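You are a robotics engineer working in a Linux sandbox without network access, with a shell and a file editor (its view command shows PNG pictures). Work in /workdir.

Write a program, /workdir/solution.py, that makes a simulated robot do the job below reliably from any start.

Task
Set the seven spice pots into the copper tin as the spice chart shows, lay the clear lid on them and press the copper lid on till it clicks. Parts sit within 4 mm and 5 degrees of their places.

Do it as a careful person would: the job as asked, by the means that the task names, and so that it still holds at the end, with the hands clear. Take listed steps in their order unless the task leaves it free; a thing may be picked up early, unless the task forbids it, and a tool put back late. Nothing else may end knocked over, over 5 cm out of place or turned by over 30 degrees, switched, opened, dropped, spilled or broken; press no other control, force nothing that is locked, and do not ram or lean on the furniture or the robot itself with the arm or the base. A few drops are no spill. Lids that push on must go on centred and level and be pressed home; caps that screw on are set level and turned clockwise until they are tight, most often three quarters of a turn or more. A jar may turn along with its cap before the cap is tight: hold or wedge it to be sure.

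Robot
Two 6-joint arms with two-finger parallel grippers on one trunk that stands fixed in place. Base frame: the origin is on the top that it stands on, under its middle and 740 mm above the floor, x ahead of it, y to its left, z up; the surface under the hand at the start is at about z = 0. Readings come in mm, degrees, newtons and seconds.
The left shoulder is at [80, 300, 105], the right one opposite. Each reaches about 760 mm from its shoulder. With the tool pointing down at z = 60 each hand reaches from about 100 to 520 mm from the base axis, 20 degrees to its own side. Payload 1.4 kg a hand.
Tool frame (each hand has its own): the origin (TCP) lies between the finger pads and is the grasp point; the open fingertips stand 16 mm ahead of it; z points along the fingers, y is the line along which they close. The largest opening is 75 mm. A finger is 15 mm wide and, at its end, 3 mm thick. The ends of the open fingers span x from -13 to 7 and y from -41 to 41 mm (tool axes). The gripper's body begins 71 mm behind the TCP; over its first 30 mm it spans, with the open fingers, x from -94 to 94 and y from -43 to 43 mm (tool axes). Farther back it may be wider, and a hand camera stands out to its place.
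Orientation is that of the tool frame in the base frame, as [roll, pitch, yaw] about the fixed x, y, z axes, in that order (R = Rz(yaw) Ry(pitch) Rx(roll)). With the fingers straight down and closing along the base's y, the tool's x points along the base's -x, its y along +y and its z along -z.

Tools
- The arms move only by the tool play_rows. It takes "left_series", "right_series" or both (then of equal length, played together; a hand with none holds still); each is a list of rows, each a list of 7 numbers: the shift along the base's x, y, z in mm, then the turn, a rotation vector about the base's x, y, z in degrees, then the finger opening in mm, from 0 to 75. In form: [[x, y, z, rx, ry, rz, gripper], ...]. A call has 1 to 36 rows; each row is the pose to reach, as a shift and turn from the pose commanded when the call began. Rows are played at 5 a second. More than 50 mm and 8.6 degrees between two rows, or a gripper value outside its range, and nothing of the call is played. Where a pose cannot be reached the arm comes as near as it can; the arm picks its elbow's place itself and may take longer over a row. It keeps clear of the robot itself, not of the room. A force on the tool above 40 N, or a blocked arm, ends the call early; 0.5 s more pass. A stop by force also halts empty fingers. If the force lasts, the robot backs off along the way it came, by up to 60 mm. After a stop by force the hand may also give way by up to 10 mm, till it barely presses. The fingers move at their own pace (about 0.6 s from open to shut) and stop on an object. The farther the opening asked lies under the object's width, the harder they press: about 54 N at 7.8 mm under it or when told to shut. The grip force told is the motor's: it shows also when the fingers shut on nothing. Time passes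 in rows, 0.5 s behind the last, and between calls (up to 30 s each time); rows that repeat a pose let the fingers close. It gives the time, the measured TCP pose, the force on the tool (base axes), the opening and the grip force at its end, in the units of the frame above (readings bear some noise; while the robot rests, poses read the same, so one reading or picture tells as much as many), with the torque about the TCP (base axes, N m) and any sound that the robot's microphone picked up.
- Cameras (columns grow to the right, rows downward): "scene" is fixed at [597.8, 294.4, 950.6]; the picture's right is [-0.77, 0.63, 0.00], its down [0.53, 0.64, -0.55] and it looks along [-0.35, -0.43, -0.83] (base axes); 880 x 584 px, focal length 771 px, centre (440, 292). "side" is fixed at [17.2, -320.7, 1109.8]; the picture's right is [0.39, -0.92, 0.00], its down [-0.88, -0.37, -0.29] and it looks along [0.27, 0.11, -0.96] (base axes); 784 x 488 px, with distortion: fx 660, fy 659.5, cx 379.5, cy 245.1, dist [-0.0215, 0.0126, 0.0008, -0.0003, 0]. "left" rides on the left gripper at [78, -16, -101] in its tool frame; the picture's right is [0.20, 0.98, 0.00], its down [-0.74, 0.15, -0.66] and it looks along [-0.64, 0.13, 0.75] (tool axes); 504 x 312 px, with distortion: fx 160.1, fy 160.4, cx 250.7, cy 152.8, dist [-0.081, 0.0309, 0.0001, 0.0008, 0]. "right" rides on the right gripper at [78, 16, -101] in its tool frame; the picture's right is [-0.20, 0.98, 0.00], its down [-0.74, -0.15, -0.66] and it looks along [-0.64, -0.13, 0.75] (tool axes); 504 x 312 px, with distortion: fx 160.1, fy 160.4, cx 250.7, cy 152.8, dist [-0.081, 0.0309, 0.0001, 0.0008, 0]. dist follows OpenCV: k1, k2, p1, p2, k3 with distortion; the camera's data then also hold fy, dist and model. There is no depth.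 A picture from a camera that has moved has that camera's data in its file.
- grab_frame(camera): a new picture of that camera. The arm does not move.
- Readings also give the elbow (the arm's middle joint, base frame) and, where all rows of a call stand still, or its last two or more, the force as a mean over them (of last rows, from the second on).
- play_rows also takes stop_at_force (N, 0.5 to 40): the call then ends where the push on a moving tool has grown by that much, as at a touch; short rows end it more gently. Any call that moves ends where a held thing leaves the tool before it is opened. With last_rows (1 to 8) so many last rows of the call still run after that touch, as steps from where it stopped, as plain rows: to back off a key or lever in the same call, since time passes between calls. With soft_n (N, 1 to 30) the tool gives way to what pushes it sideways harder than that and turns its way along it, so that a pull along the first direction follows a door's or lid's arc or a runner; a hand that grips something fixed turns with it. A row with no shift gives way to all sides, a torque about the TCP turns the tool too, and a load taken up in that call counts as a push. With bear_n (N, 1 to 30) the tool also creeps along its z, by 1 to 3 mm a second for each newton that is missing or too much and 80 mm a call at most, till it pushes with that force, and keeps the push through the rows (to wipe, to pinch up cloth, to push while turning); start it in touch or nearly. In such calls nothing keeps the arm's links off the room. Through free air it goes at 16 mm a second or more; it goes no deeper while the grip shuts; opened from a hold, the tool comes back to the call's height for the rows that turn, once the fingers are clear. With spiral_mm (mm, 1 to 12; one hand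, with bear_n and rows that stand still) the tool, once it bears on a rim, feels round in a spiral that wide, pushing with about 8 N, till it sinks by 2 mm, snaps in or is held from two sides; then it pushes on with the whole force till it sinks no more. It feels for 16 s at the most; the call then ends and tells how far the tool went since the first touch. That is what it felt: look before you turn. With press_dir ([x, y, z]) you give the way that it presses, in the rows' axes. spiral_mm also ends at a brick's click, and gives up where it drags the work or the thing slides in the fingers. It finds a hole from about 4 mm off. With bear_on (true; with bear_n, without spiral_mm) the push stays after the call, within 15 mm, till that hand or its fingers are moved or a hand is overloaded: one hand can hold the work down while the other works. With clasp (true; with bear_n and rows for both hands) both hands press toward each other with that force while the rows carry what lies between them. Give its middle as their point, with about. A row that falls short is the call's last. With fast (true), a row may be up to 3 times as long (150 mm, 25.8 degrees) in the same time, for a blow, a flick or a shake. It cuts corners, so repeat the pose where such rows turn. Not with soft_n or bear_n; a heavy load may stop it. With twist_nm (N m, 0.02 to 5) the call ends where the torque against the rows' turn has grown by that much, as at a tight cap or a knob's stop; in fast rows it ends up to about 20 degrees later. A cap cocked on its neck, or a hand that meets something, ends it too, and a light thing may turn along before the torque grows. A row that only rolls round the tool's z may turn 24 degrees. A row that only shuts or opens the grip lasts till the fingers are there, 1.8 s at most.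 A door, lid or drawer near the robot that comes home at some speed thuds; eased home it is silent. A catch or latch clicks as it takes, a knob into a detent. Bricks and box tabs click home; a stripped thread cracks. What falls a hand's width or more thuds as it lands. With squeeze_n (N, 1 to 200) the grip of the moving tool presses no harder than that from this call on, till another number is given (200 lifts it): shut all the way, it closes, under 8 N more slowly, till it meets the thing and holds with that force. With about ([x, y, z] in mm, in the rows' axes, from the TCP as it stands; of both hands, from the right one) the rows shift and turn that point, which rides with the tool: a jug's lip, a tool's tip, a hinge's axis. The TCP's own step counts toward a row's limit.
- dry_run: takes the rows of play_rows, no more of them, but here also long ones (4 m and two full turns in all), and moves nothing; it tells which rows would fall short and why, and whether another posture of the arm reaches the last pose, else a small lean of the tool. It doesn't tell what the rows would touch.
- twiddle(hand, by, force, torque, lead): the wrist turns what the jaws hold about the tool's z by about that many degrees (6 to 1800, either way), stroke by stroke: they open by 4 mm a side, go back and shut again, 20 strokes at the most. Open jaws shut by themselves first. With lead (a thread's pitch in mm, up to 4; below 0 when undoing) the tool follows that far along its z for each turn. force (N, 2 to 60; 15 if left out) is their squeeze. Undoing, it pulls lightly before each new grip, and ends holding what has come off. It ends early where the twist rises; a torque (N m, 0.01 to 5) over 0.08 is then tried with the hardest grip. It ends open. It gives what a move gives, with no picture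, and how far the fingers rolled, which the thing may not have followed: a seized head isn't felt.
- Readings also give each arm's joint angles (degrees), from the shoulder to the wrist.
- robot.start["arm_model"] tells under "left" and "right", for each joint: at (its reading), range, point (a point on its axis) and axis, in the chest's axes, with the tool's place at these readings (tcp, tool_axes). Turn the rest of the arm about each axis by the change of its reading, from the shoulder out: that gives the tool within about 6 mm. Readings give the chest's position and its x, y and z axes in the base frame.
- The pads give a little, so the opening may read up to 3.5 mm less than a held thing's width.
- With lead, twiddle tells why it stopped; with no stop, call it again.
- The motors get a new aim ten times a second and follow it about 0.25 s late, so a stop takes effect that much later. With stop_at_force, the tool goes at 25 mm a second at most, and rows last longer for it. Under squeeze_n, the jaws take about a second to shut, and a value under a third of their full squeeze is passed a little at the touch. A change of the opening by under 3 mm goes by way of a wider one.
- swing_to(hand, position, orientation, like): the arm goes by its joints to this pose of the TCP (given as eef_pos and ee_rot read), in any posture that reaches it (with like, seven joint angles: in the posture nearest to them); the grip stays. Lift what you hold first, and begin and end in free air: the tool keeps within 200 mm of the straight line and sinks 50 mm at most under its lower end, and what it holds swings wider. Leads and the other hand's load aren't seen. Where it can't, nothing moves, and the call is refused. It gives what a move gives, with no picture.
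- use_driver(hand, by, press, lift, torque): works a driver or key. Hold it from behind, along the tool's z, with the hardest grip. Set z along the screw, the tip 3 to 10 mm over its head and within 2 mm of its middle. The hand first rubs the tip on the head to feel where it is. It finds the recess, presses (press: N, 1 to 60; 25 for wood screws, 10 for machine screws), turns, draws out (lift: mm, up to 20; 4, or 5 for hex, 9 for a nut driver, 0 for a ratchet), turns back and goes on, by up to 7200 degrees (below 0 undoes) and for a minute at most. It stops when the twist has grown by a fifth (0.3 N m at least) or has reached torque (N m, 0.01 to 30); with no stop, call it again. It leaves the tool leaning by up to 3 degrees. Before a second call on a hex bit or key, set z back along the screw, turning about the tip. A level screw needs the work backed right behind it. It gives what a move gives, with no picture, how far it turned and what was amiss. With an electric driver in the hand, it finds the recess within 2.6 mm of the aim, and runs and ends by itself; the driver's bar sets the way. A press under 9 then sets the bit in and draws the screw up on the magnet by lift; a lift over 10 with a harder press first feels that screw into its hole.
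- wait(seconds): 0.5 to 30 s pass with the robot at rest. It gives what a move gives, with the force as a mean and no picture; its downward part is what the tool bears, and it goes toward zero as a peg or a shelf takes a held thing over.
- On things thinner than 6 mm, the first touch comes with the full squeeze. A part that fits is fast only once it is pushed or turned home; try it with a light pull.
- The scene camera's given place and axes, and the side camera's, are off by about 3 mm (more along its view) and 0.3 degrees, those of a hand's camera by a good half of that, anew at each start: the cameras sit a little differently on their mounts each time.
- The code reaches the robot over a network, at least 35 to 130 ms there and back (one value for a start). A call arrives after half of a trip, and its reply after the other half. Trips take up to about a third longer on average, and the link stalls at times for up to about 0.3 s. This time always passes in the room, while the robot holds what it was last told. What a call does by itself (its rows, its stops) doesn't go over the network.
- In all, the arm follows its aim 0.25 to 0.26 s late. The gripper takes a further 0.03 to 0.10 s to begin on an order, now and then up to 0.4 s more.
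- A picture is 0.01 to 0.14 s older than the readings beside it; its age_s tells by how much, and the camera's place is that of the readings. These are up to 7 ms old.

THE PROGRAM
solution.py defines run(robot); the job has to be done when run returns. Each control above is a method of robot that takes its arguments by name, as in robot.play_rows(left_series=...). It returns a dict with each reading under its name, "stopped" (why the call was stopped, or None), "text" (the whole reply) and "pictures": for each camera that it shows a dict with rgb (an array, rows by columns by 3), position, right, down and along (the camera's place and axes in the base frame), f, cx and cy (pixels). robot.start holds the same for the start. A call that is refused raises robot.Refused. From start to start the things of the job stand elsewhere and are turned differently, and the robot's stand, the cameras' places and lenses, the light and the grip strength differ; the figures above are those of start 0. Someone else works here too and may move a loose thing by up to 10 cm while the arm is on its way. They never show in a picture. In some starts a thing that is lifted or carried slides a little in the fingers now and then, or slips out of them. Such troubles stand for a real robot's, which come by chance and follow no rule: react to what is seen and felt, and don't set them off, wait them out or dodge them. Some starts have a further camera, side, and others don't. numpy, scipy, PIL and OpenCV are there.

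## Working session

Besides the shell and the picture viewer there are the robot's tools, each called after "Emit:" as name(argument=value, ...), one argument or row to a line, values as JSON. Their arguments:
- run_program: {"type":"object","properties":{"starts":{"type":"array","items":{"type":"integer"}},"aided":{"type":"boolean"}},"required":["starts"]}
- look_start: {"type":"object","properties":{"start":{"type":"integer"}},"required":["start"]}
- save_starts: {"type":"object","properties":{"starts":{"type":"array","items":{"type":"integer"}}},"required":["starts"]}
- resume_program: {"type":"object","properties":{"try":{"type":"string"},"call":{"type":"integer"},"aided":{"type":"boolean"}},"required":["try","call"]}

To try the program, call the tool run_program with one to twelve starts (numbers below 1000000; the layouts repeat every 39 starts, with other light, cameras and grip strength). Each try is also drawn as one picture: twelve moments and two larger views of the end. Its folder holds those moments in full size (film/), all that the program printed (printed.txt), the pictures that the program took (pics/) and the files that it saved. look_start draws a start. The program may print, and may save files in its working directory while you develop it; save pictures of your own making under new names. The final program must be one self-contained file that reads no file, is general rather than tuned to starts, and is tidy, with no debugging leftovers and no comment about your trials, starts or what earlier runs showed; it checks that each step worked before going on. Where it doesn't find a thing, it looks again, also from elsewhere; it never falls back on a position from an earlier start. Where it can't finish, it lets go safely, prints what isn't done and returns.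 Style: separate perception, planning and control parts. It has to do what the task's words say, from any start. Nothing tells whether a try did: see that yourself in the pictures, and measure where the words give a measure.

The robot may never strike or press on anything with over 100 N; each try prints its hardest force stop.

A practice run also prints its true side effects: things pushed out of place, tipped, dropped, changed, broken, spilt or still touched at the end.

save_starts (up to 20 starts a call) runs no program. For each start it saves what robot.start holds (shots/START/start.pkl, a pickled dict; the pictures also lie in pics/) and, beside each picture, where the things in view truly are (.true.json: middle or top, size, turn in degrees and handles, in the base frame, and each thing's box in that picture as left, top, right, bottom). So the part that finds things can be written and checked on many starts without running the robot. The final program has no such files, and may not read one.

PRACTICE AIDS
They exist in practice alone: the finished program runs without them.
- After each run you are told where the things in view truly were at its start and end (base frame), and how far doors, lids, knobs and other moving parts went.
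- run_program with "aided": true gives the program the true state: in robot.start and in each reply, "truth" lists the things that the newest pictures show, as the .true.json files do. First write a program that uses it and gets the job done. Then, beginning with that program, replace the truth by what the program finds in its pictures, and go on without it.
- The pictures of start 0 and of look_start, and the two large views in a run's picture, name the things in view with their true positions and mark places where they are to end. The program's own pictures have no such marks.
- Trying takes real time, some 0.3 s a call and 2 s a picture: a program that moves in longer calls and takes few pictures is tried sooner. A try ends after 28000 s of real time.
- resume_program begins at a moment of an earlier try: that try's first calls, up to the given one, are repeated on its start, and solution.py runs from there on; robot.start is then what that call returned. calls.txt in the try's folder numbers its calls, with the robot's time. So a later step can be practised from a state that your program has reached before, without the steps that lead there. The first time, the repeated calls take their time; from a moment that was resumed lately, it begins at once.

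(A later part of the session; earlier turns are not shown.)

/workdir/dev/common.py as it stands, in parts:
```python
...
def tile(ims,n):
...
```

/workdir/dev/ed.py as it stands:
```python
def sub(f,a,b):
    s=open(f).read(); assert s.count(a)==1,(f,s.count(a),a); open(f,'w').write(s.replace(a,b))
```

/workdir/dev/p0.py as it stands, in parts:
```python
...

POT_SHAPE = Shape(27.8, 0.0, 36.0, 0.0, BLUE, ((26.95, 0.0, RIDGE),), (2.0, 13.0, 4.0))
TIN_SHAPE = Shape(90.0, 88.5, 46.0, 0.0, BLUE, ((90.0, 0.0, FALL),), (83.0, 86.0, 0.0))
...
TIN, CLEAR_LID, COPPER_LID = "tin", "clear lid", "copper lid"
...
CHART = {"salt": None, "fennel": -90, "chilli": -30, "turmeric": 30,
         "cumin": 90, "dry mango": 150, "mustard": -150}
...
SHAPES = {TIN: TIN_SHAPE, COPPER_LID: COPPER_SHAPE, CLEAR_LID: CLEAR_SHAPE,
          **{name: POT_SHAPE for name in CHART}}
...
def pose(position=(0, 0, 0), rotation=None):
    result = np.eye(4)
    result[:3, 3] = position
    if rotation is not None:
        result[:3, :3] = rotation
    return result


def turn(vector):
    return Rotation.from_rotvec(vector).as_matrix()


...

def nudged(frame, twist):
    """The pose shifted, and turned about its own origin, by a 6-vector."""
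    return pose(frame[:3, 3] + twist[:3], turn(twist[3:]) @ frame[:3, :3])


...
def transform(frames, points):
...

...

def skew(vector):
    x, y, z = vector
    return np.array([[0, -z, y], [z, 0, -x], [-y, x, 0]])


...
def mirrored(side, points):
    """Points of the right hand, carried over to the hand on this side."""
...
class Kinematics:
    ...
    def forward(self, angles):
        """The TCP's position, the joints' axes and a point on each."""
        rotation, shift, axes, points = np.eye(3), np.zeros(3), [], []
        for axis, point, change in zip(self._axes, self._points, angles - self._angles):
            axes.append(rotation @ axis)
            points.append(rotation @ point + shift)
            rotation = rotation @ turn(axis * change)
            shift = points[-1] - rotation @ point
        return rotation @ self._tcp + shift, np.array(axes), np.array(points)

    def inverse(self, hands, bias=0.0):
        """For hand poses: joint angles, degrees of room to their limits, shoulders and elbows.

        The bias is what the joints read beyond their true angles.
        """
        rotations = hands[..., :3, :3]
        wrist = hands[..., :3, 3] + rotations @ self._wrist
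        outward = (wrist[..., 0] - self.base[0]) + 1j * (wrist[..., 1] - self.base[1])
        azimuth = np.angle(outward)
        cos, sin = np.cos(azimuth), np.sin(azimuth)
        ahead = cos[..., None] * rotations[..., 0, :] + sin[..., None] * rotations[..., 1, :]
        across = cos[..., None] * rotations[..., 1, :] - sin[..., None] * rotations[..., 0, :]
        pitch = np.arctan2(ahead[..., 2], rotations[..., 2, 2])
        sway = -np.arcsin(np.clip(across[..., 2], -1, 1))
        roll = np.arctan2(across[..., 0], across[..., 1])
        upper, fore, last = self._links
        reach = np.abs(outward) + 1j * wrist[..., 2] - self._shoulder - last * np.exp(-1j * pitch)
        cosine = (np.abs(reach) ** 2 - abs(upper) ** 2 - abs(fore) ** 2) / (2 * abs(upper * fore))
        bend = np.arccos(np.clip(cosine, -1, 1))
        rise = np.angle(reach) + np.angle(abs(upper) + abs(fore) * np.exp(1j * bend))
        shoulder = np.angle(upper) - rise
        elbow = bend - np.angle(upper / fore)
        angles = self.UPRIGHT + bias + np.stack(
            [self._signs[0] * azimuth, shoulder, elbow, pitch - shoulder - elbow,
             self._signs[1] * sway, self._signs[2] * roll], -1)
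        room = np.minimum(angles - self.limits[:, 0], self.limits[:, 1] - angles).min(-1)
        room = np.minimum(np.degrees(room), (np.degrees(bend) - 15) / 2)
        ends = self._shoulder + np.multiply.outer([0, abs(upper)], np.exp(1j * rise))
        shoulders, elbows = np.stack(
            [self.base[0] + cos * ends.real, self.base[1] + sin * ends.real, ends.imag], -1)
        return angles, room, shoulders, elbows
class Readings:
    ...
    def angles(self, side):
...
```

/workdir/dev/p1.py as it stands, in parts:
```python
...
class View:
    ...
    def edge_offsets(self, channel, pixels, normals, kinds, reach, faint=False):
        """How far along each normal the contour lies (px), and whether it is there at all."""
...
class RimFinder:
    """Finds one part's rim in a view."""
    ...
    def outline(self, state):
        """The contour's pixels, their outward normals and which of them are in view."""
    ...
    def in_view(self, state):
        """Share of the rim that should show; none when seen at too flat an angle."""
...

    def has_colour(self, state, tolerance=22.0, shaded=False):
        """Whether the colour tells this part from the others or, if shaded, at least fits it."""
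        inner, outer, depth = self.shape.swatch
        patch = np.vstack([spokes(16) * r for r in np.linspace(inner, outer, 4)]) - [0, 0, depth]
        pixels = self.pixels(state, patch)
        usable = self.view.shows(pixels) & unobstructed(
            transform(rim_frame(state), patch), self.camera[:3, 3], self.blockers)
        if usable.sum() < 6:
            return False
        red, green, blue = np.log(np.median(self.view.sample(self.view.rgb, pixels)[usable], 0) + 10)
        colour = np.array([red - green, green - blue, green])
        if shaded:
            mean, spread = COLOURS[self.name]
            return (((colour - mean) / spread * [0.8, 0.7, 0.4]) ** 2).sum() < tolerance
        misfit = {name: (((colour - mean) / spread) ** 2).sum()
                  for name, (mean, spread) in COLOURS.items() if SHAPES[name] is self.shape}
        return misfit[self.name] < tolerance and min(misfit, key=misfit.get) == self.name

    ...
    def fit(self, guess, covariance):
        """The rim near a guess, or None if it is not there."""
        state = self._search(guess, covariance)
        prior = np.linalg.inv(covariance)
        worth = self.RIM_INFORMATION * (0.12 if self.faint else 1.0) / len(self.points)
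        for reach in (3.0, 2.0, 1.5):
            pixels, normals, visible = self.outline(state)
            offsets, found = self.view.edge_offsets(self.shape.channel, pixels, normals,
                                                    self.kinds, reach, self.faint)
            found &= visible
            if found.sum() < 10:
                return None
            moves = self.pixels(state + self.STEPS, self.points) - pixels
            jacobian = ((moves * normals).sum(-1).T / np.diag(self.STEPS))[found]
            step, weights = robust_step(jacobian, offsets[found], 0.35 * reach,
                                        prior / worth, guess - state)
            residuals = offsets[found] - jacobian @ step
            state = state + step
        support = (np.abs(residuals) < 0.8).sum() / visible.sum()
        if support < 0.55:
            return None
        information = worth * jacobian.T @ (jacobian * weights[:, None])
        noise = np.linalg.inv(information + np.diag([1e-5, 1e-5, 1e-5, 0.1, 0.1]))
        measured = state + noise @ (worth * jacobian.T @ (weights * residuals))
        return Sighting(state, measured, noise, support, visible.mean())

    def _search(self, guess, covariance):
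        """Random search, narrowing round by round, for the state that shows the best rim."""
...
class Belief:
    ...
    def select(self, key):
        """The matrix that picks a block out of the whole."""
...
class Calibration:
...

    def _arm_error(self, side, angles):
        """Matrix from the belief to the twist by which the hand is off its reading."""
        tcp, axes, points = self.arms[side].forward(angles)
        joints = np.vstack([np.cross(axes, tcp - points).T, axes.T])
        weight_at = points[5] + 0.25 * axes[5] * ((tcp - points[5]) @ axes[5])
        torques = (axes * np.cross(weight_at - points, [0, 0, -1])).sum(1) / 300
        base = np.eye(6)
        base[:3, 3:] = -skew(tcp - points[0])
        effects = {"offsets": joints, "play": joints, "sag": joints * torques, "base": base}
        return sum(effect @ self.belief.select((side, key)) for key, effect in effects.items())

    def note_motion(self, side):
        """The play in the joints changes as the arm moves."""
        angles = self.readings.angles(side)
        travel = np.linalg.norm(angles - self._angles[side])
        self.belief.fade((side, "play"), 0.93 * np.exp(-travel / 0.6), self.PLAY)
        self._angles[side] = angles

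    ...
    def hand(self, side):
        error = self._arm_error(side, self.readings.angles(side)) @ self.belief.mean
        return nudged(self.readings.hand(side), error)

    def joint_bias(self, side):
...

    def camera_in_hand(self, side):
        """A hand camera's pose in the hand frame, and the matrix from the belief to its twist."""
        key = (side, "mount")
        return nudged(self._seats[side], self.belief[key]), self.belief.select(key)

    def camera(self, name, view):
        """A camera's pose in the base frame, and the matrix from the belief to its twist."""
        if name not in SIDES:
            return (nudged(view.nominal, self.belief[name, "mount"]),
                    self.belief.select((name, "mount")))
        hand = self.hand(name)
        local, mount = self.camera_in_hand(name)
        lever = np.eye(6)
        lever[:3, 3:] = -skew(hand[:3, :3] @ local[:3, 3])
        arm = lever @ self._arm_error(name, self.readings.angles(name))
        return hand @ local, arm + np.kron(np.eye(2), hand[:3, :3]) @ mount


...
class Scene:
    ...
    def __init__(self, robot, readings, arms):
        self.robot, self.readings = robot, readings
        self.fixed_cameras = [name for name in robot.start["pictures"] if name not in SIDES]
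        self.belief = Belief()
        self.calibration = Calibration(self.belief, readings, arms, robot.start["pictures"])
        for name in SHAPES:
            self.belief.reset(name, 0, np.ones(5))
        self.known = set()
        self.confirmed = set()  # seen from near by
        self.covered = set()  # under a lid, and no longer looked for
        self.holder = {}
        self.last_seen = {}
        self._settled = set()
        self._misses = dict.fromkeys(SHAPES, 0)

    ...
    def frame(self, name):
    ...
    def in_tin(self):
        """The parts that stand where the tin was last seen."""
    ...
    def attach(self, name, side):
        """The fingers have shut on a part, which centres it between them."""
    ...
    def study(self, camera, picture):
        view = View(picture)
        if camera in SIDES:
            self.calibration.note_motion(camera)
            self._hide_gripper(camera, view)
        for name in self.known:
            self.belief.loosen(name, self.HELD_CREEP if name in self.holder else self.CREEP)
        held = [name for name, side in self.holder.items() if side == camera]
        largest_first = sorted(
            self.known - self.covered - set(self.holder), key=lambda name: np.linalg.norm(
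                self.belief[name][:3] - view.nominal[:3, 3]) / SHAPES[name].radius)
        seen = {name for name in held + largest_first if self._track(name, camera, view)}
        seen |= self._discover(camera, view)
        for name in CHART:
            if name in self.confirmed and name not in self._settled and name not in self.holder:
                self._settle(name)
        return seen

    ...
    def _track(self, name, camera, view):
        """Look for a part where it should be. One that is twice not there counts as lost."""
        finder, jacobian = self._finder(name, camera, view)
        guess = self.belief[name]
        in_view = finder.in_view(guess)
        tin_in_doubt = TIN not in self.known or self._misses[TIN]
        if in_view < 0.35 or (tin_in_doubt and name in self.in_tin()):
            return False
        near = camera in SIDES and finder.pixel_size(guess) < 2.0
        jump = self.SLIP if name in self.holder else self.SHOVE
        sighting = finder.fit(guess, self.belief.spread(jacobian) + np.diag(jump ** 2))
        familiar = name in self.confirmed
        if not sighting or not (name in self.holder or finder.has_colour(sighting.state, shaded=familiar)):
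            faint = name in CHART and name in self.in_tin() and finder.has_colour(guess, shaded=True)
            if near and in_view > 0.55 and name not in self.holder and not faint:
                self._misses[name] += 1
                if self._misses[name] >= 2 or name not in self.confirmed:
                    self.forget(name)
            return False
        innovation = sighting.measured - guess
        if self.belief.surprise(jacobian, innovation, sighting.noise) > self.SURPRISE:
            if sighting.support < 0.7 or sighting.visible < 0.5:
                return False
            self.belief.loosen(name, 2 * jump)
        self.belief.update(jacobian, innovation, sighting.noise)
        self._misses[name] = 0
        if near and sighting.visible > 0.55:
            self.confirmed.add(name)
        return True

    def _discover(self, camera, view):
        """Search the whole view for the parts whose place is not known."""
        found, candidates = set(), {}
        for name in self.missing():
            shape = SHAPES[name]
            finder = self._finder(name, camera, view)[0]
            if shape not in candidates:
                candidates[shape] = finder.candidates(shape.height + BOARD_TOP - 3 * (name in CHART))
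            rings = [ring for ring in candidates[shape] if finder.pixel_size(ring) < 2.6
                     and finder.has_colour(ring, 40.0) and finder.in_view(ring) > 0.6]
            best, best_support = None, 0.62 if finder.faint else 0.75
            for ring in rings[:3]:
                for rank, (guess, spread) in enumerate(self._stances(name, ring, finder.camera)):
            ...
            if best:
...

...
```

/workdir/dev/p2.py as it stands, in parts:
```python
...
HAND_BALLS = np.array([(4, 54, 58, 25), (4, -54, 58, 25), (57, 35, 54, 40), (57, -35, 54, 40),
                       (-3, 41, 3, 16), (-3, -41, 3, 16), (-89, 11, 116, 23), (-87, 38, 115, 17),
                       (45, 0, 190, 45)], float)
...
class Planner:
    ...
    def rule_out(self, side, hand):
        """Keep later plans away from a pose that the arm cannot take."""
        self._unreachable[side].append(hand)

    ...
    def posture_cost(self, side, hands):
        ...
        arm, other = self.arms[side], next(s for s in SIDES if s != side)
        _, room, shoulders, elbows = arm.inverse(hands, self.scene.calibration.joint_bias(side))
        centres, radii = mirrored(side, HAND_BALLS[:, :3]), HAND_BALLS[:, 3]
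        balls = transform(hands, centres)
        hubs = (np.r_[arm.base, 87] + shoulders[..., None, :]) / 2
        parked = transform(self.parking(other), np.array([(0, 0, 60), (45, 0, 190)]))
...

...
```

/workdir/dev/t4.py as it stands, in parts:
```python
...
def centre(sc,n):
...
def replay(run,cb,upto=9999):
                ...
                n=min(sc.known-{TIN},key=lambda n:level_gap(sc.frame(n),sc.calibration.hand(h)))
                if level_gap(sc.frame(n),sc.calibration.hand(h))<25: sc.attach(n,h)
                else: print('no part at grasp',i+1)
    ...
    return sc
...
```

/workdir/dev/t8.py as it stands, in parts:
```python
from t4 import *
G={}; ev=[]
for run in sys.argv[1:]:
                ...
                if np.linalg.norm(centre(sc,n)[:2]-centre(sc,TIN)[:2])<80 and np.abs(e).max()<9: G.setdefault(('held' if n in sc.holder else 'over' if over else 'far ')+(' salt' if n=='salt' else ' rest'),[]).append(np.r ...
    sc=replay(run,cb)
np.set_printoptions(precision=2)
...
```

View /workdir/pics/a.png

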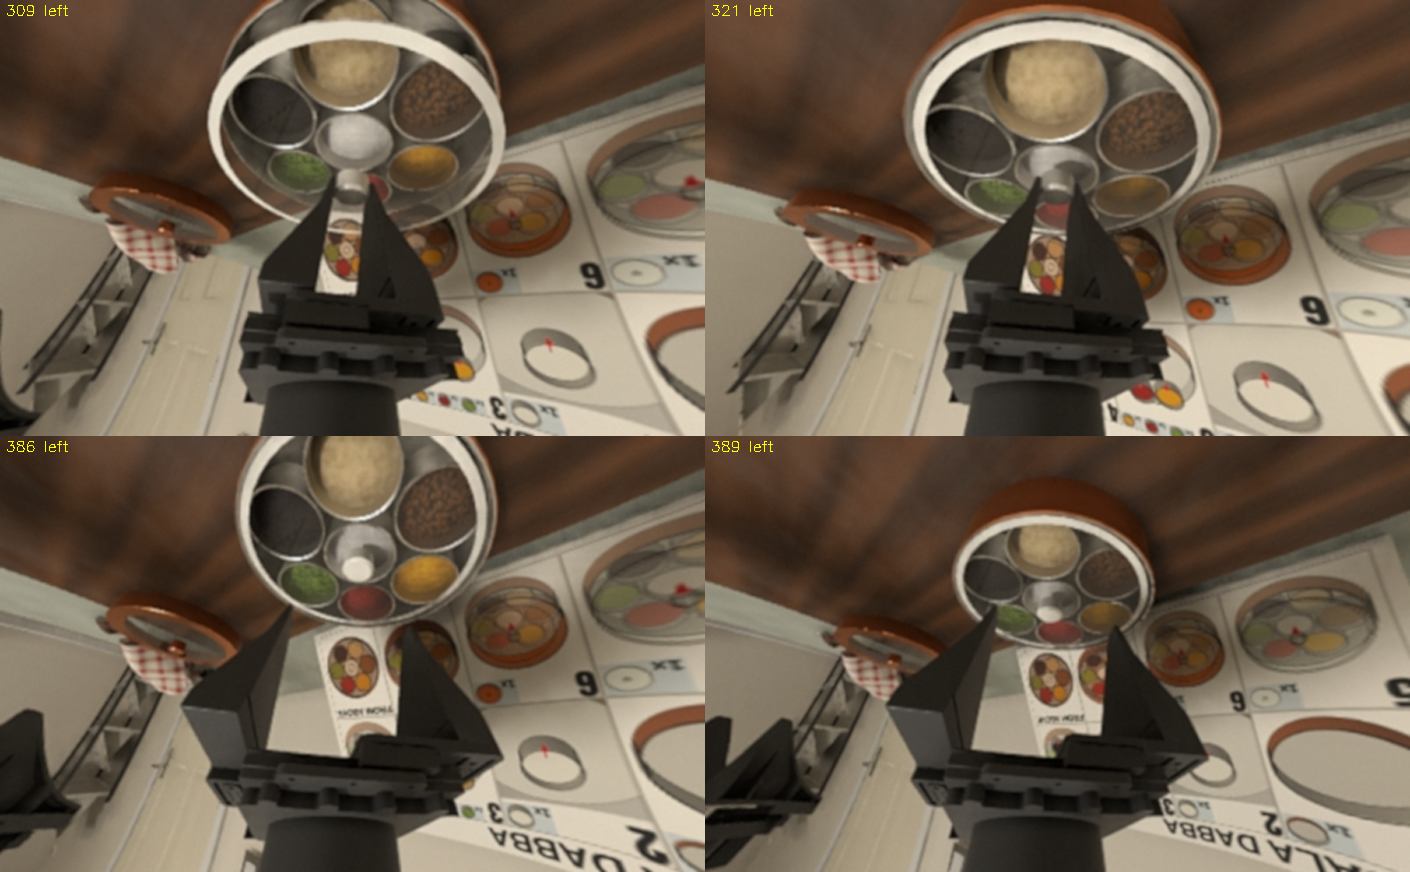

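```bash
cd /workdir/dev; cat > t15.py <<'EOF'
from t4 import *
import t4
name={'tin':TIN,'cle':CLEAR_LID,'cop':COPPER_LID}.get(sys.argv[2],sys.argv[2]); lo,hi=map(int,sys.argv[3:5]); cur=[0]; out=[]
of=RimFinder.fit
def fit(s,g,c):
    r=of(s,g,c)
    if s.name==name and lo<=cur[0]<=hi:
        st=s._search(g,c); o=f'view {s.in_view(g):.2f} search {(st-g)*[1,1,1,57,57]}'
        for tag,x in(('g',g),('s',st)):
            p,n,v=s.outline(x); off,f=s.view.edge_offsets(s.shape.channel,p,n,s.kinds,3.,s.faint); o+=f' {tag}sup {(f&v&(abs(off)<1.5)).sum()/max(v.sum(),1):.2f}'
        if r: o+=f' fit {(r.state-g)*[1,1,1,57,57]} sup {r.support:.2f} col {s.has_colour(r.state,shaded=True)} {s.has_colour(r.state)}'
        out.append(o)
    return r
RimFinder.fit=fit
def cb(i,c,sc,seen,T,pic):
    cur[0]=i+1
    if lo<=i<=hi: print(i,c,name in seen,*out[:1])
    out.clear()
replay(sys.argv[1],cb,hi)
EOF
OMP_NUM_THREADS=1 timeout 300 python3 t15.py 25_27 tin 292 416; cat /tmp/a1.txt /tmp/a2.txt
```

```text
294 right True
296 right True view 0.61 search [ 1.8 -0.3  1.4 -0.1  0.2] gsup 0.73 ssup 0.72 fit [ 1.  -0.5 -0.1 -0.   0. ] sup 0.75 col True True
299 left False
302 left False
307 left False
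309 left False view 0.57 search [ 4.5 -5.7  1.8 -0.4 -0. ] gsup 0.15 ssup 0.50
310 left False view 0.57 search [ 6.9 -7.2  1.1 -0.2  0.1] gsup 0.12 ssup 0.40
311 left False view 0.63 search [ 0.   1.2 -2.3 -0.1 -2.1] gsup 0.38 ssup 0.41
312 scene False view 0.82 search [ 8.5  6.2  6.1 -0.   0.8] gsup 0.54 ssup 0.27
313 side True view 0.77 search [ 2.1  2.   0.7  0.7 -1.4] gsup 0.72 ssup 0.72 fit [ 0.6  0.8 -0.5  0.3 -0.2] sup 0.78 col True True
316 left False
321 left True view 0.78 search [ 0.7 -0.8 -0.7  0.  -0. ] gsup 0.39 ssup 0.41 fit [ 1.4 -0.7  0.4  0.   0. ] sup 0.79 col True True
323 left True view 0.58 search [-0.3 -0.3  0.9 -0.4  0.2] gsup 0.83 ssup 0.80 fit [-0.3 -0.1 -0.1  0.1  0. ] sup 0.82 col True True
325 left True view 0.56 search [ 3.4 -4.5 -0.1  0.   0.2] gsup 0.69 ssup 0.48 fit [ 1.1 -2.3 -0.3  0.1 -0.1] sup 0.70 col True True
326 left True view 0.57 search [ 2.7 -2.9  0.4  0.1 -0. ] gsup 0.61 ssup 0.52 fit [-0.8  0.1  0.1  0.  -0. ] sup 0.56 col True True
327 left True view 0.57 search [ 3.  -2.9  0.2 -0.  -0.1] gsup 0.71 ssup 0.63 fit [-0.6  0.1  0.2 -0.  -0. ] sup 0.57 col True True
328 scene True view 0.83 search [ 0.5 -1.1  0.6 -0.2 -0.1] gsup 0.57 ssup 0.63 fit [-1.   0.4  0.  -0.  -0. ] sup 0.63 col True True
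329 side True view 0.73 search [ 1.   1.3 -0.1  0.1  0.1] gsup 0.73 ssup 0.73 fit [-0.7  0.6  0.   0.   0. ] sup 0.81 col True True
332 left False
335 left True view 0.81 search [ 0.3  0.4 -0.7  0.2  0.1] gsup 0.37 ssup 0.37 fit [ 1.   0.6  0.3 -0.1 -0. ] sup 0.78 col True True
337 left True view 0.57 search [ 4.  -3.8 -0.7 -0.1 -0.2] gsup 0.78 ssup 0.41 fit [-0.1  0.3 -0.4  0.1 -0.1] sup 0.77 col True True
339 left False view 0.56 search [ 3.  -3.8 -0.   0.1  0. ] gsup 0.82 ssup 0.62
340 left True view 0.56 search [ 2.3 -3.   0.4 -0.2  0.2] gsup 0.79 ssup 0.52 fit [ 1.6 -2.  -0.2  0.1 -0. ] sup 0.58 col True True
341 left True view 0.56 search [ 2.2 -2.7  0.4 -0.1 -0.1] gsup 0.57 ssup 0.52 fit [ 1.  -0.8 -0.1  0.1 -0. ] sup 0.60 col True True
342 scene True view 0.83 search [ 0.2  1.   0.5  0.1 -0.3] gsup 0.60 ssup 0.59 fit [-1.9  0.9  0.  -0.  -0. ] sup 0.57 col True True
343 side True view 0.73 search [-0.2  4.4 -0.2  0.1  0.1] gsup 0.80 ssup 0.32 fit [-1.2  1.  -0.   0.   0. ] sup 0.78 col True True
345 left False
348 left False
350 left False
352 left True view 0.66 search [-0.6  1.9 -0.1 -0.1  0.1] gsup 0.66 ssup 0.79 fit [-0.   3.1 -0.1 -0.1  0.1] sup 0.79 col True True
355 left False
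361 left True view 0.69 search [-2.2  5.2  0.9 -0.   0.1] gsup 0.78 ssup 0.83 fit [-1.4  0.8 -0.2  0.   0.1] sup 0.81 col True True
363 left True view 0.65 search [ 5.5  3.6  0.7 -0.3  0.1] gsup 0.65 ssup 0.55 fit [-1.5  1.4  0.1 -0.   0.1] sup 0.64 col True True
366 left False
373 left True view 0.64 search [ 5.9 -0.4  1.3 -0.2  0.2] gsup 0.66 ssup 0.57 fit [-0.7 -0.1  0.1  0.   0.1] sup 0.66 col True True
375 left True view 0.53 search [ 2.5 -3.5  0.8 -0.1  0.2] gsup 0.78 ssup 0.68 fit [-1.1 -1.1  0.5 -0.   0.1] sup 0.91 col True True
378 left False view 0.37 search [ 3.2 -2.4  0.7 -0.1  0.2] gsup 0.34 ssup 0.00
381 left False view 0.77 search [ 1.1 -4.8 -0.9  0.1 -0. ] gsup 0.30 ssup 0.38
386 left False view 0.74 search [-2.4 -0.  -2.6  0.7 -0.1] gsup 0.36 ssup 0.55
387 left False view 0.73 search [ 0.7 -4.2 -4.2  0.6 -0.2] gsup 0.43 ssup 0.48
389 left False view 0.85 search [-0.9 -4.  -2.3  0.4 -0.1] gsup 0.20 ssup 0.50 fit [ 2.4 -0.4 -1.4 -0.5 -1.3] sup 0.61 col True True
390 scene True view 1.00 search [-5.5 -2.1 -2.3  0.7  0.3] gsup 0.52 ssup 0.57 fit [-2.3 -2.1 -1.6  0.4  0.2] sup 0.77 col True True
393 right False
396 right False
401 right False
403 right True view 0.41 search [-6.1 -0.1 -0.2  0.3  0. ] gsup 0.69 ssup 0.49 fit [-0.4 -1.4 -0.1  0.   0.1] sup 0.85 col True True
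404 right False view 0.40 search [-5.7 -1.2 -0.3  0.3  0. ] gsup 0.73 ssup 0.49 fit [-6.4 -3.4 -0.4  0.1  0. ] sup 0.55 col True True
407 right False
415 right False
```

```bash
cd /workdir/dev; cp p0.py p0n.py; cp p1.py p1n.py; python3 - <<'EOF'
from ed import sub
f='p1n.py'
sub(f,'''        """The rim near a guess, or None if it is not there."""
        state = self._search(guess, covariance)
        prior = np.linalg.inv(covariance)
''','''        """The rim near a guess, or None if it is not there."""
        prior = np.linalg.inv(covariance)
        nearest = self._refine(guess, guess, prior)
        if nearest and nearest.support > 0.9:
            return nearest
        searched = self._refine(self._search(guess, covariance), guess, prior)
        better = searched and (not nearest or searched.support > nearest.support + 0.03)
        return searched if better else nearest

    def _refine(self, state, guess, prior):
        """Draw a state onto the contour points around it."""
''')
sub(f,'''        self.covered = set()  # under a lid, and no longer looked for
''','''        self.covered = set()  # may be hidden by a lid, and so never count as lost
''')
sub(f,'''        largest_first = sorted(
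            self.known - self.covered - set(self.holder), key=lambda name: np.linalg.norm(
                self.belief[name][:3] - view.nominal[:3, 3]) / SHAPES[name].radius)
        seen = {name for name in held + largest_first if self._track(name, camera, view)}
''','''        largest_first = sorted(self.known - set(self.holder), key=lambda name: np.linalg.norm(
            self.belief[name][:3] - view.nominal[:3, 3]) / SHAPES[name].radius)
        seen = {name for name in held + largest_first if self._track(name, camera, view)}
        if len(seen.intersection(self.in_tin())) >= 2:
            self._misses[TIN] = 0
''')
sub(f,'''        tin_in_doubt = TIN not in self.known or self._misses[TIN]
        if in_view < 0.35 or (tin_in_doubt and name in self.in_tin()):
            return False
''','''        if in_view < 0.35:
            return False
        inside = name in self.in_tin()
        in_doubt = inside and (TIN not in self.known or self._misses[TIN] > 0)
''')
sub(f,'''        familiar = name in self.confirmed
        if not sighting or not (name in self.holder or finder.has_colour(sighting.state, shaded=familiar)):
            faint = name in CHART and name in self.in_tin() and finder.has_colour(guess, shaded=True)
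            if near and in_view > 0.55 and name not in self.holder and not faint:
''','''        familiar = name in self.confirmed and not in_doubt
        if not (sighting and (name in self.holder or finder.has_colour(sighting.state, familiar))):
            excused = (name in self.holder or name in self.covered or in_doubt
                       or (inside and name in CHART and finder.has_colour(guess, shaded=True)))
            if near and in_view > 0.55 and not excused:
''')
sub(f,"def has_colour(self, state, tolerance=22.0, shaded=False):","def has_colour(self, state, shaded=False, tolerance=22.0):")
sub(f,"finder.has_colour(ring, 40.0)","finder.has_colour(ring, tolerance=40.0)")
# vectorised arm error
s=open(f).read()
i=s.index("    def _arm_error"); j=s.index("    def note_motion")
s=s[:i]+'''    def _effects(self, side, angles):
        """For each kind of error, the matrix to the twist by which the hand is off its reading."""
        tcp, axes, points = self.arms[side].forward(angles)
        arms = tcp[..., None, :] - points
        joints = np.swapaxes(np.concatenate([np.cross(axes, arms), axes], -1), -1, -2)
        weight_at = (points + 0.25 * axes * (arms * axes).sum(-1, keepdims=True))[..., 5:, :]
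        torques = (axes * np.cross(weight_at - points, [0, 0, -1])).sum(-1) / 300
        base = np.eye(6) + np.zeros_like(joints)
        base[..., :3, 3:] = -skew(arms[..., 0, :])
        return {(side, "offsets"): joints, (side, "play"): joints,
                (side, "sag"): joints * torques[..., None, :], (side, "base"): base}

    def _error(self, side, angles):
        return sum(effect @ self.belief[key] for key, effect in self._effects(side, angles).items())

'''+s[j:]
i=s.index("        error = self._arm_error(side, self.readings.angles(side)) @"); j=s.index("    def camera_in_hand")
s=s[:i]+'''        return nudged(self.readings.hand(side), self._error(side, self.readings.angles(side)))

    def reading_for(self, side, hands, rounds=3):
        """The poses that the arm reads when its hand truly has the given ones."""
        readings = hands
        for _ in range(rounds):
            readings = nudged(hands, -self._error(side, self.arms[side].inverse(readings)[0]))
        return readings

'''+s[j:]
a="        arm = lever @ self._arm_error(name, self.readings.angles(name))\n"; assert a in s
s=s.replace(a,"""        effects = self._effects(name, self.readings.angles(name))
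        arm = lever @ sum(effect @ self.belief.select(key) for key, effect in effects.items())
""")
open(f,'w').write(s)
f='p0n.py'
sub(f,'''    result = np.eye(4)
    result[:3, 3] = position
    if rotation is not None:
        result[:3, :3] = rotation
    return result
''','''    result = np.tile(np.eye(4), (*np.shape(position)[:-1], 1, 1))
    result[..., :3, 3] = position
    if rotation is not None:
        result[..., :3, :3] = rotation
    return result
''')
sub(f,'''def turn(vector):
    return Rotation.from_rotvec(vector).as_matrix()
''','''def turn(vectors):
    matrices = Rotation.from_rotvec(np.reshape(vectors, (-1, 3))).as_matrix()
    return matrices.reshape(*np.shape(vectors), 3)
''')
sub(f,'''def nudged(frame, twist):
    """The pose shifted, and turned about its own origin, by a 6-vector."""
    return pose(frame[:3, 3] + twist[:3], turn(twist[3:]) @ frame[:3, :3])
''','''def nudged(frames, twists):
    """Poses shifted, and turned about their own origins, by 6-vectors."""
    return pose(frames[..., :3, 3] + twists[..., :3], turn(twists[..., 3:]) @ frames[..., :3, :3])
''')
sub(f,'''def skew(vector):
    x, y, z = vector
    return np.array([[0, -z, y], [z, 0, -x], [-y, x, 0]])
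''','''def skew(vectors):
    return np.cross(np.eye(3), vectors[..., None, :])
''')
sub(f,'''        rotation, shift, axes, points = np.eye(3), np.zeros(3), [], []
        for axis, point, change in zip(self._axes, self._points, angles - self._angles):
            axes.append(rotation @ axis)
            points.append(rotation @ point + shift)
            rotation = rotation @ turn(axis * change)
            shift = points[-1] - rotation @ point
        return rotation @ self._tcp + shift, np.array(axes), np.array(points)
''','''        turns = np.moveaxis(turn(self._axes * (angles - self._angles)[..., None]), -3, 0)
        rotation, shift, axes, points = np.eye(3) + np.zeros_like(turns[0]), 0.0, [], []
        for axis, point, change in zip(self._axes, self._points, turns):
            axes.append(rotation @ axis)
            points.append(rotation @ point + shift)
            rotation = rotation @ change
            shift = points[-1] - rotation @ point
        return rotation @ self._tcp + shift, np.stack(axes, -2), np.stack(points, -2)
''')
sub(f,'''    def inverse(self, hands, bias=0.0):
        """For hand poses: joint angles, degrees of room to their limits, shoulders and elbows.

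        The bias is what the joints read beyond their true angles.
        """
''','''    def inverse(self, hands):
        """For hand poses: joint angles, degrees of room to their limits, shoulders and elbows."""
''')
sub(f,"self.UPRIGHT + bias + np","self.UPRIGHT + np")
f='p2.py'
sub(f,'''        _, room, shoulders, elbows = arm.inverse(hands, self.scene.calibration.joint_bias(side))
        centres, radii = mirrored(side, HAND_BALLS[:, :3]), HAND_BALLS[:, 3]
        balls = transform(hands, centres)
''','''        readings = self.scene.calibration.reading_for(side, hands, rounds=2)
        _, room, shoulders, elbows = arm.inverse(readings)
        centres, radii = mirrored(side, HAND_BALLS[:, :3]), HAND_BALLS[:, 3]
        balls = transform(readings, centres)
''')
sub(f,"        self._unreachable[side].append(hand)","        self._unreachable[side].append(self.scene.calibration.reading_for(side, hand))")
EOF
sleep 100; cat /tmp/a1.txt /tmp/a2.txt
```

```text
None None None 
  far  rest n61 rms 1.16 p99 3.2 mean xyz,view [-0.24 -0.01 -0.27  0.09] 
  far  salt n14 rms 1.50 p99 3.3 mean xyz,view [-0.3   0.02 -0.04  0.01] 
  held rest n88 rms 1.05 p99 2.1 mean xyz,view [-0.58  0.35  0.48 -0.6 ] 
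  held salt n15 rms 1.42 p99 1.9 mean xyz,view [-0.56  1.08  0.81 -1.31] 
  over rest n433 rms 1.23 p99 2.7 mean xyz,view [-0.79  0.27 -0.21 -0.76] 
  over salt n103 rms 0.96 p99 1.9 mean xyz,view [-0.47  0.08 -0.04 -0.55] 
 ['25_0-tur@345']
(26.95, 0.0=(27.0, 1.6 None None 
  far  rest n60 rms 1.12 p99 3.3 mean xyz,view [-0.19 -0.05  1.14  0.18] 
  far  salt n15 rms 1.01 p99 1.9 mean xyz,view [-0.16  0.29  1.13 -0.  ] 
  held rest n88 rms 0.94 p99 1.9 mean xyz,view [-0.4   0.32  1.88 -0.36] 
  held salt n15 rms 1.05 p99 1.5 mean xyz,view [-0.04  0.82  1.5  -0.67] 
  over rest n430 rms 1.10 p99 2.1 mean xyz,view [-0.62  0.2   1.16 -0.54] 
  over salt n100 rms 0.83 p99 1.6 mean xyz,view [-0.33  0.09  1.18 -0.37] 
 ['25_0-tur@341']
(26.95, 0.0=(26.95, 0.8 None None 
  far  rest n58 rms 1.12 p99 3.0 mean xyz,view [-0.26 -0.02  0.48  0.07] 
  far  salt n13 rms 1.19 p99 2.1 mean xyz,view [-0.37  0.32  0.64 -0.14] 
  held rest n88 rms 1.03 p99 2.1 mean xyz,view [-0.53  0.34  1.24 -0.54] 
  held salt n15 rms 1.27 p99 1.8 mean xyz,view [-0.41  0.99  1.38 -1.12] 
  over rest n431 rms 1.20 p99 2.5 mean xyz,view [-0.76  0.25  0.54 -0.71] 
  over salt n98 rms 0.93 p99 1.7 mean xyz,view [-0.46  0.12  0.63 -0.51] 
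 ['25_0-tur@345']
(26.95, 0.0=(27.15, 1.0 None None 
  far  rest n59 rms 1.21 p99 3.7 mean xyz,view [-0.04 -0.14  0.32  0.38] 
  far  salt n12 rms 1.14 p99 1.9 mean xyz,view [-0.43  0.08  0.57  0.11] 
  held rest n88 rms 0.82 p99 1.4 mean xyz,view [-0.23  0.24  0.92 -0.02] 
  held salt n15 rms 0.95 p99 1.4 mean xyz,view [-0.09  0.75  1.17 -0.65] 
  over rest n427 rms 1.04 p99 2.2 mean xyz,view [-0.44  0.15  0.3  -0.27] 
  over salt n100 rms 0.87 p99 1.9 mean xyz,view [-0.42 -0.01  0.51 -0.37] 
 ['25_0-tur@341']
```

```bash
cd /workdir/dev; mkdir -p bak25; cp p0.py p1.py bak25/; mv p0n.py p0.py; mv p1n.py p1.py; export OMP_NUM_THREADS=1; R="25_0 25_11 25_33 25_27"
( (R1="(26.95, 0.0=(27.15, 1.0" timeout 400 python3 t8.py $R) > /tmp/a1.txt 2>&1 & (R1="(26.95, 0.0=(27.3, 1.0" timeout 400 python3 t8.py $R) > /tmp/a2.txt 2>&1 ; wait ) ; cat /tmp/a1.txt /tmp/a2.txt
```

```text
(26.95, 0.0=(27.15, 1.0 None None 
  far  rest n100 rms 1.09 p99 3.8 mean xyz,view [-0.03 -0.19  0.3   0.34] 
  far  salt n25 rms 1.05 p99 1.8 mean xyz,view [ 0.03 -0.04  0.55  0.28] 
  held rest n117 rms 0.77 p99 1.5 mean xyz,view [-0.21  0.15  0.92 -0.09] 
  held salt n20 rms 0.95 p99 1.4 mean xyz,view [-0.37  0.6   1.04 -0.77] 
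  over rest n645 rms 1.14 p99 3.1 mean xyz,view [-0.46  0.08  0.29 -0.35] 
  over salt n149 rms 0.95 p99 2.5 mean xyz,view [-0.27 -0.11  0.5  -0.32] 
 ['25_0-tur@341', '25_27-sal@29']
(26.95, 0.0=(27.3, 1.0 None None 
  far  rest n103 rms 1.18 p99 2.9 mean xyz,view [ 0.15 -0.28  0.01  0.55] 
  far  salt n25 rms 1.09 p99 1.7 mean xyz,view [ 0.12 -0.09  0.35  0.47] 
  held rest n117 rms 0.77 p99 1.5 mean xyz,view [-0.03  0.15  0.59  0.26] 
  held salt n20 rms 1.13 p99 2.0 mean xyz,view [-0.43  0.56  1.05 -0.76] 
  over rest n649 rms 1.19 p99 3.2 mean xyz,view [-0.2   0.01 -0.02 -0.  ] 
  over salt n148 rms 0.94 p99 2.1 mean xyz,view [-0.17 -0.14  0.27 -0.16] 
 ['25_0-tur@341', '25_27-sal@29']
```

```bash
cd /workdir/dev; sed -i 's/((26.95, 0.0, RIDGE),)/((27.2, 1.0, RIDGE),)/' p0.py; python3 - <<'EOF'
from ed import sub
sub('t8.py',"    sc=replay(run,cb)","""                if np.linalg.norm(centre(sc,n)[:2]-centre(sc,TIN)[:2])<80 and np.hypot(*e[:2])>2.4: big.setdefault(run+n[:3],[]).append(f'{i}:{np.hypot(*e[:2]):.1f}')
    sc=replay(run,cb)""")
sub('t8.py',"G={}; ev=[]","G={}; ev=[]; big={}")
open('t8.py','a').write("\nfor k,v in big.items(): print(k,len(v),*v[:8])\n")
sub('t4.py',"sc.attach(n,h)","sc.attach(n,h); sc.covered|=set(CHART) if n not in CHART else set()")
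EOF
export OMP_NUM_THREADS=1
( timeout 400 python3 t8.py 25_0 25_11 25_33 25_27 25_3 > /tmp/a1.txt 2>&1 & timeout 400 python3 t8.py 25_2 25_4 25_6 25_32 25_37 > /tmp/a2.txt 2>&1 ; wait ) ; cat /tmp/a1.txt /tmp/a2.txt
```

```text
None None None 
  far  rest n122 rms 1.09 p99 3.7 mean xyz,view [ 0.12 -0.17  0.18  0.44] 
  far  salt n31 rms 1.12 p99 1.9 mean xyz,view [ 0.16 -0.1   0.43  0.39] 
  held rest n141 rms 0.75 p99 1.5 mean xyz,view [-0.15  0.15  0.82 -0.02] 
  held salt n25 rms 0.94 p99 1.4 mean xyz,view [-0.43  0.57  1.04 -0.77] 
  over rest n711 rms 1.13 p99 3.0 mean xyz,view [-0.3   0.05  0.17 -0.19] 
  over salt n172 rms 0.93 p99 2.3 mean xyz,view [-0.21 -0.14  0.42 -0.28] 
 ['25_27-sal@29', '25_3-mus@41', '25_3-fen@64']
25_0cum 1 196:2.8
25_11tur 1 264:2.5
25_11cum 1 264:2.9
25_11dry 2 264:2.5 272:3.9
25_11fen 1 272:3.9
25_27fen 3 386:2.9 387:3.0 389:3.0
25_27chi 2 386:2.4 387:2.5
25_27dry 5 386:3.3 387:3.3 389:3.3 403:3.0 404:2.9
25_27mus 5 386:3.7 387:3.8 389:3.8 403:3.2 404:3.0
25_27sal 1 387:2.4
None None None 
  far  rest n109 rms 1.09 p99 3.5 mean xyz,view [ 0.36 -0.01  0.3   0.23] 
  far  salt n34 rms 0.76 p99 1.7 mean xyz,view [-0.24  0.2   0.56 -0.11] 
  held rest n148 rms 0.92 p99 2.0 mean xyz,view [ 0.01  0.03  0.93 -0.01] 
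  held salt n22 rms 1.15 p99 1.9 mean xyz,view [-0.32  0.41  0.88 -0.49] 
  over rest n1098 rms 0.97 p99 2.0 mean xyz,view [-0.01 -0.27  0.1   0.07] 
  over salt n229 rms 0.93 p99 2.6 mean xyz,view [-0.42  0.02  0.45 -0.41] 
 ['25_6-mus@58', '25_37-sal@49']
25_4tur 2 166:2.5 168:2.6
25_6fen 1 252:2.9
25_6chi 1 252:3.0
25_6tur 4 252:2.4 263:3.5 266:3.0 268:2.5
25_6cum 1 252:4.4
25_6dry 1 252:3.5
25_32dry 1 265:2.4
25_37cum 1 182:2.7
25_37sal 5 255:2.5 257:2.5 263:2.6 265:2.7 267:2.6
```

```bash
cd /workdir/dev; sed -i "s/print(i,c,name in seen,\*out\[:1\])/print(i,c,name in seen,len(seen),sc.belief[name][:3],*out[:1])/" t15.py; OMP_NUM_THREADS=1 timeout 300 python3 t15.py 25_27 tin 309 416 | grep view | cut -c1-190
```

```text
310 left True 8 [404.4 -66.6  55.8] view 0.56 search [ 4.5 -3.7  0.3  0.1 -0. ] gsup 0.81 ssup 0.47 fit [ 0.1 -0.   0.4  0.   0.1] sup 0.77 col True True
311 left True 8 [404.5 -66.7  55.8] view 0.56 search [ 4.3 -3.9  0.2  0.  -0.1] gsup 0.78 ssup 0.41 fit [ 0.1 -0.   0.3  0.1  0. ] sup 0.74 col True True
312 scene True 7 [404.3 -66.7  55.8] view 0.84 search [-0.3  0.2  1.5  0.  -0.1] gsup 0.54 ssup 0.55 fit [-0.9 -0.3  0.  -0.  -0. ] sup 0.64 col True True
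313 side True 7 [404.3 -66.6  55.8] view 0.74 search [ 2.   0.8 -0.1  0.  -0.1] gsup 0.75 ssup 0.70 fit [-0.1  0.5 -0.   0.   0. ] sup 0.81 col True True
321 left True 8 [404.7 -66.8  55.8] view 0.81 search [ 0.6  0.1 -0.  -0.3 -0.1] gsup 0.45 ssup 0.64 fit [ 0.9  0.3  0.2  0.1 -0.1] sup 0.79 col True True
323 left True 7 [404.6 -66.8  55.9] view 0.58 search [-0.6 -0.2  1.3 -0.3  0.1] gsup 0.83 ssup 0.80 fit [-0.3 -0.  -0.1  0.1  0. ] sup 0.82 col True True
325 left True 7 [404.6 -66.8  55.9] view 0.56 search [ 1.7 -2.7  0.6 -0.1  0.2] gsup 0.69 ssup 0.68 fit [-1.1 -0.9  0.1  0.   0. ] sup 0.79 col True True
326 left True 8 [404.5 -66.8  55.9] view 0.57 search [ 3.8 -3.3  0.1  0.1  0. ] gsup 0.82 ssup 0.57 fit [-0.2 -0.1  0.2  0.  -0. ] sup 0.81 col True True
327 left True 8 [404.5 -66.8  55.9] view 0.57 search [ 2.7 -2.3  0.4 -0.1  0.1] gsup 0.84 ssup 0.66 fit [-0.1 -0.1  0.2 -0.  -0. ] sup 0.81 col True True
328 scene True 7 [404.4 -66.8  55.9] view 0.85 search [ 0.6 -1.1  1.  -0.  -0.2] gsup 0.56 ssup 0.57 fit [-1.  -0.2  0.  -0.  -0.1] sup 0.62 col True True
329 side True 7 [404.4 -66.7  55.9] view 0.74 search [ 1.5  1.1  0.2  0.1 -0. ] gsup 0.75 ssup 0.75 fit [-0.1  0.7  0.   0.   0. ] sup 0.81 col True True
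335 left True 8 [404.6 -66.7  55.9] view 0.81 search [ 0.5  0.3 -0.6  0.2  0.1] gsup 0.31 ssup 0.37 fit [ 1.2  0.6  0.4 -0.  -0. ] sup 0.84 col True True
337 left True 8 [404.6 -66.8  55.9] view 0.59 search [ 4.  -3.8 -0.4 -0.  -0.2] gsup 0.77 ssup 0.38 fit [-0.1  0.2 -0.4  0.1 -0.1] sup 0.77 col True True
339 left True 8 [404.5 -66.8  55.9] view 0.56 search [ 2.1 -3.4  0.5  0.1 -0.1] gsup 0.82 ssup 0.62 fit [-0.5 -0.6  0.2  0.1  0. ] sup 0.81 col True True
340 left True 8 [404.5 -66.8  56. ] view 0.57 search [ 3.4 -3.4  0.1  0.1 -0. ] gsup 0.78 ssup 0.52 fit [-0.1 -0.   0.1  0.   0. ] sup 0.76 col True True
341 left True 8 [404.5 -66.8  56. ] view 0.57 search [ 3.4 -3.3  0.1  0.1 -0. ] gsup 0.81 ssup 0.56 fit [-0.1 -0.   0.1  0.   0. ] sup 0.79 col True True
342 scene True 7 [404.4 -66.8  56. ] view 0.84 search [-0.6  2.  -0.3  0.3 -0. ] gsup 0.58 ssup 0.58 fit [-1.  -0.3  0.  -0.  -0. ] sup 0.59 col True True
343 side True 7 [404.4 -66.7  56. ] view 0.73 search [ 1.4 -0.5 -0.   0.  -0.1] gsup 0.73 ssup 0.76 fit [-0.   0.7 -0.   0.   0. ] sup 0.79 col True True
345 left True 6 [404.3 -66.6  55.9] view 0.65 search [-1.7 -2.2  0.  -0.1  0.1] gsup 0.72 ssup 0.62 fit [-0.5  0.8  0.3 -0.1  0.1] sup 0.71 col True True
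350 left True 7 [404.1 -66.5  55.9] view 0.63 search [-2.2  0.3 -0.3  0.1 -0. ] gsup 0.80 ssup 0.82 fit [-1.1  1.2 -0.1 -0.   0.1] sup 0.81 col True True
352 left True 6 [404.  -66.5  55.8] view 0.66 search [ 0.3  0.7  0.1 -0.2 -0. ] gsup 0.70 ssup 0.79 fit [ 1.1  2.4 -0.  -0.   0.1] sup 0.81 col True True
361 left True 6 [404.  -66.4  55.8] view 0.71 search [-1.6  4.5  0.6  0.1  0.2] gsup 0.82 ssup 0.80 fit [-0.8  0.4 -0.2  0.1  0.1] sup 0.80 col True True
363 left True 7 [404.  -66.2  55.8] view 0.65 search [ 5.6  2.6  0.4 -0.3  0.2] gsup 0.67 ssup 0.55 fit [-1.3  1.2 -0.1  0.   0. ] sup 0.65 col True True
373 left True 6 [404.  -66.1  55.7] view 0.66 search [ 5.6 -0.2  1.3 -0.1 -0.1] gsup 0.67 ssup 0.61 fit [-0.1 -0.3  0.1  0.1  0.1] sup 0.68 col True True
375 left True 8 [404.3 -66.6  55.7] view 0.55 search [ 2.8 -4.   0.9 -0.1  0.2] gsup 0.68 ssup 0.68 fit [-0.4 -1.6  0.4 -0.   0. ] sup 0.89 col True True
378 left False 8 [404.3 -66.6  55.7] view 0.37 search [ 3.1 -0.8  0.4 -0.3 -0.3] gsup 0.34 ssup 0.00
381 left True 8 [404.5 -66.7  55.8] view 0.76 search [ 1.1 -4.9 -1.1  0.3  0.1] gsup 0.26 ssup 0.45 fit [ 1.2  0.   0.9 -0.1 -0. ] sup 0.62 col True True
386 left True 9 [406.  -66.4  55.6] view 0.73 search [-3.3 -0.1 -2.8  0.6 -0.3] gsup 0.19 ssup 0.53 fit [ 1.  -0.7 -2.2  0.2 -0.2] sup 0.60 col True True
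387 left True 9 [406.1 -66.3  55.6] view 0.73 search [-2.  -0.2 -0.6  0.4  0.1] gsup 0.62 ssup 0.24 fit [ 0.1 -0.  -0.6  0.  -0. ] sup 0.58 col True True
389 left True 9 [406.1 -66.3  55.5] view 0.85 search [-1.2 -3.9 -1.6  0.   0.1] gsup 0.31 ssup 0.33 fit [ 1.8  0.5 -1.1  0.  -0.2] sup 0.63 col True True
390 scene True 10 [406.  -66.1  55.4] view 1.00 search [-4.9 -0.4  0.2  0.2 -0.1] gsup 0.64 ssup 0.43 fit [-1.1  0.7 -0.1  0.1  0. ] sup 0.71 col True True
403 right True 9 [405.8 -66.4  55.4] view 0.40 search [-5.6  0.2 -0.4  0.3 -0. ] gsup 0.77 ssup 0.47 fit [-1.5 -0.8 -0.1  0.1  0. ] sup 0.84 col True True
404 right True 9 [405.7 -66.5  55.4] view 0.42 search [-7.9 -2.6 -0.5  0.2  0. ] gsup 0.74 ssup 0.62 fit [-1.  -0.4  0.2  0.   0. ] sup 0.86 col True True
```

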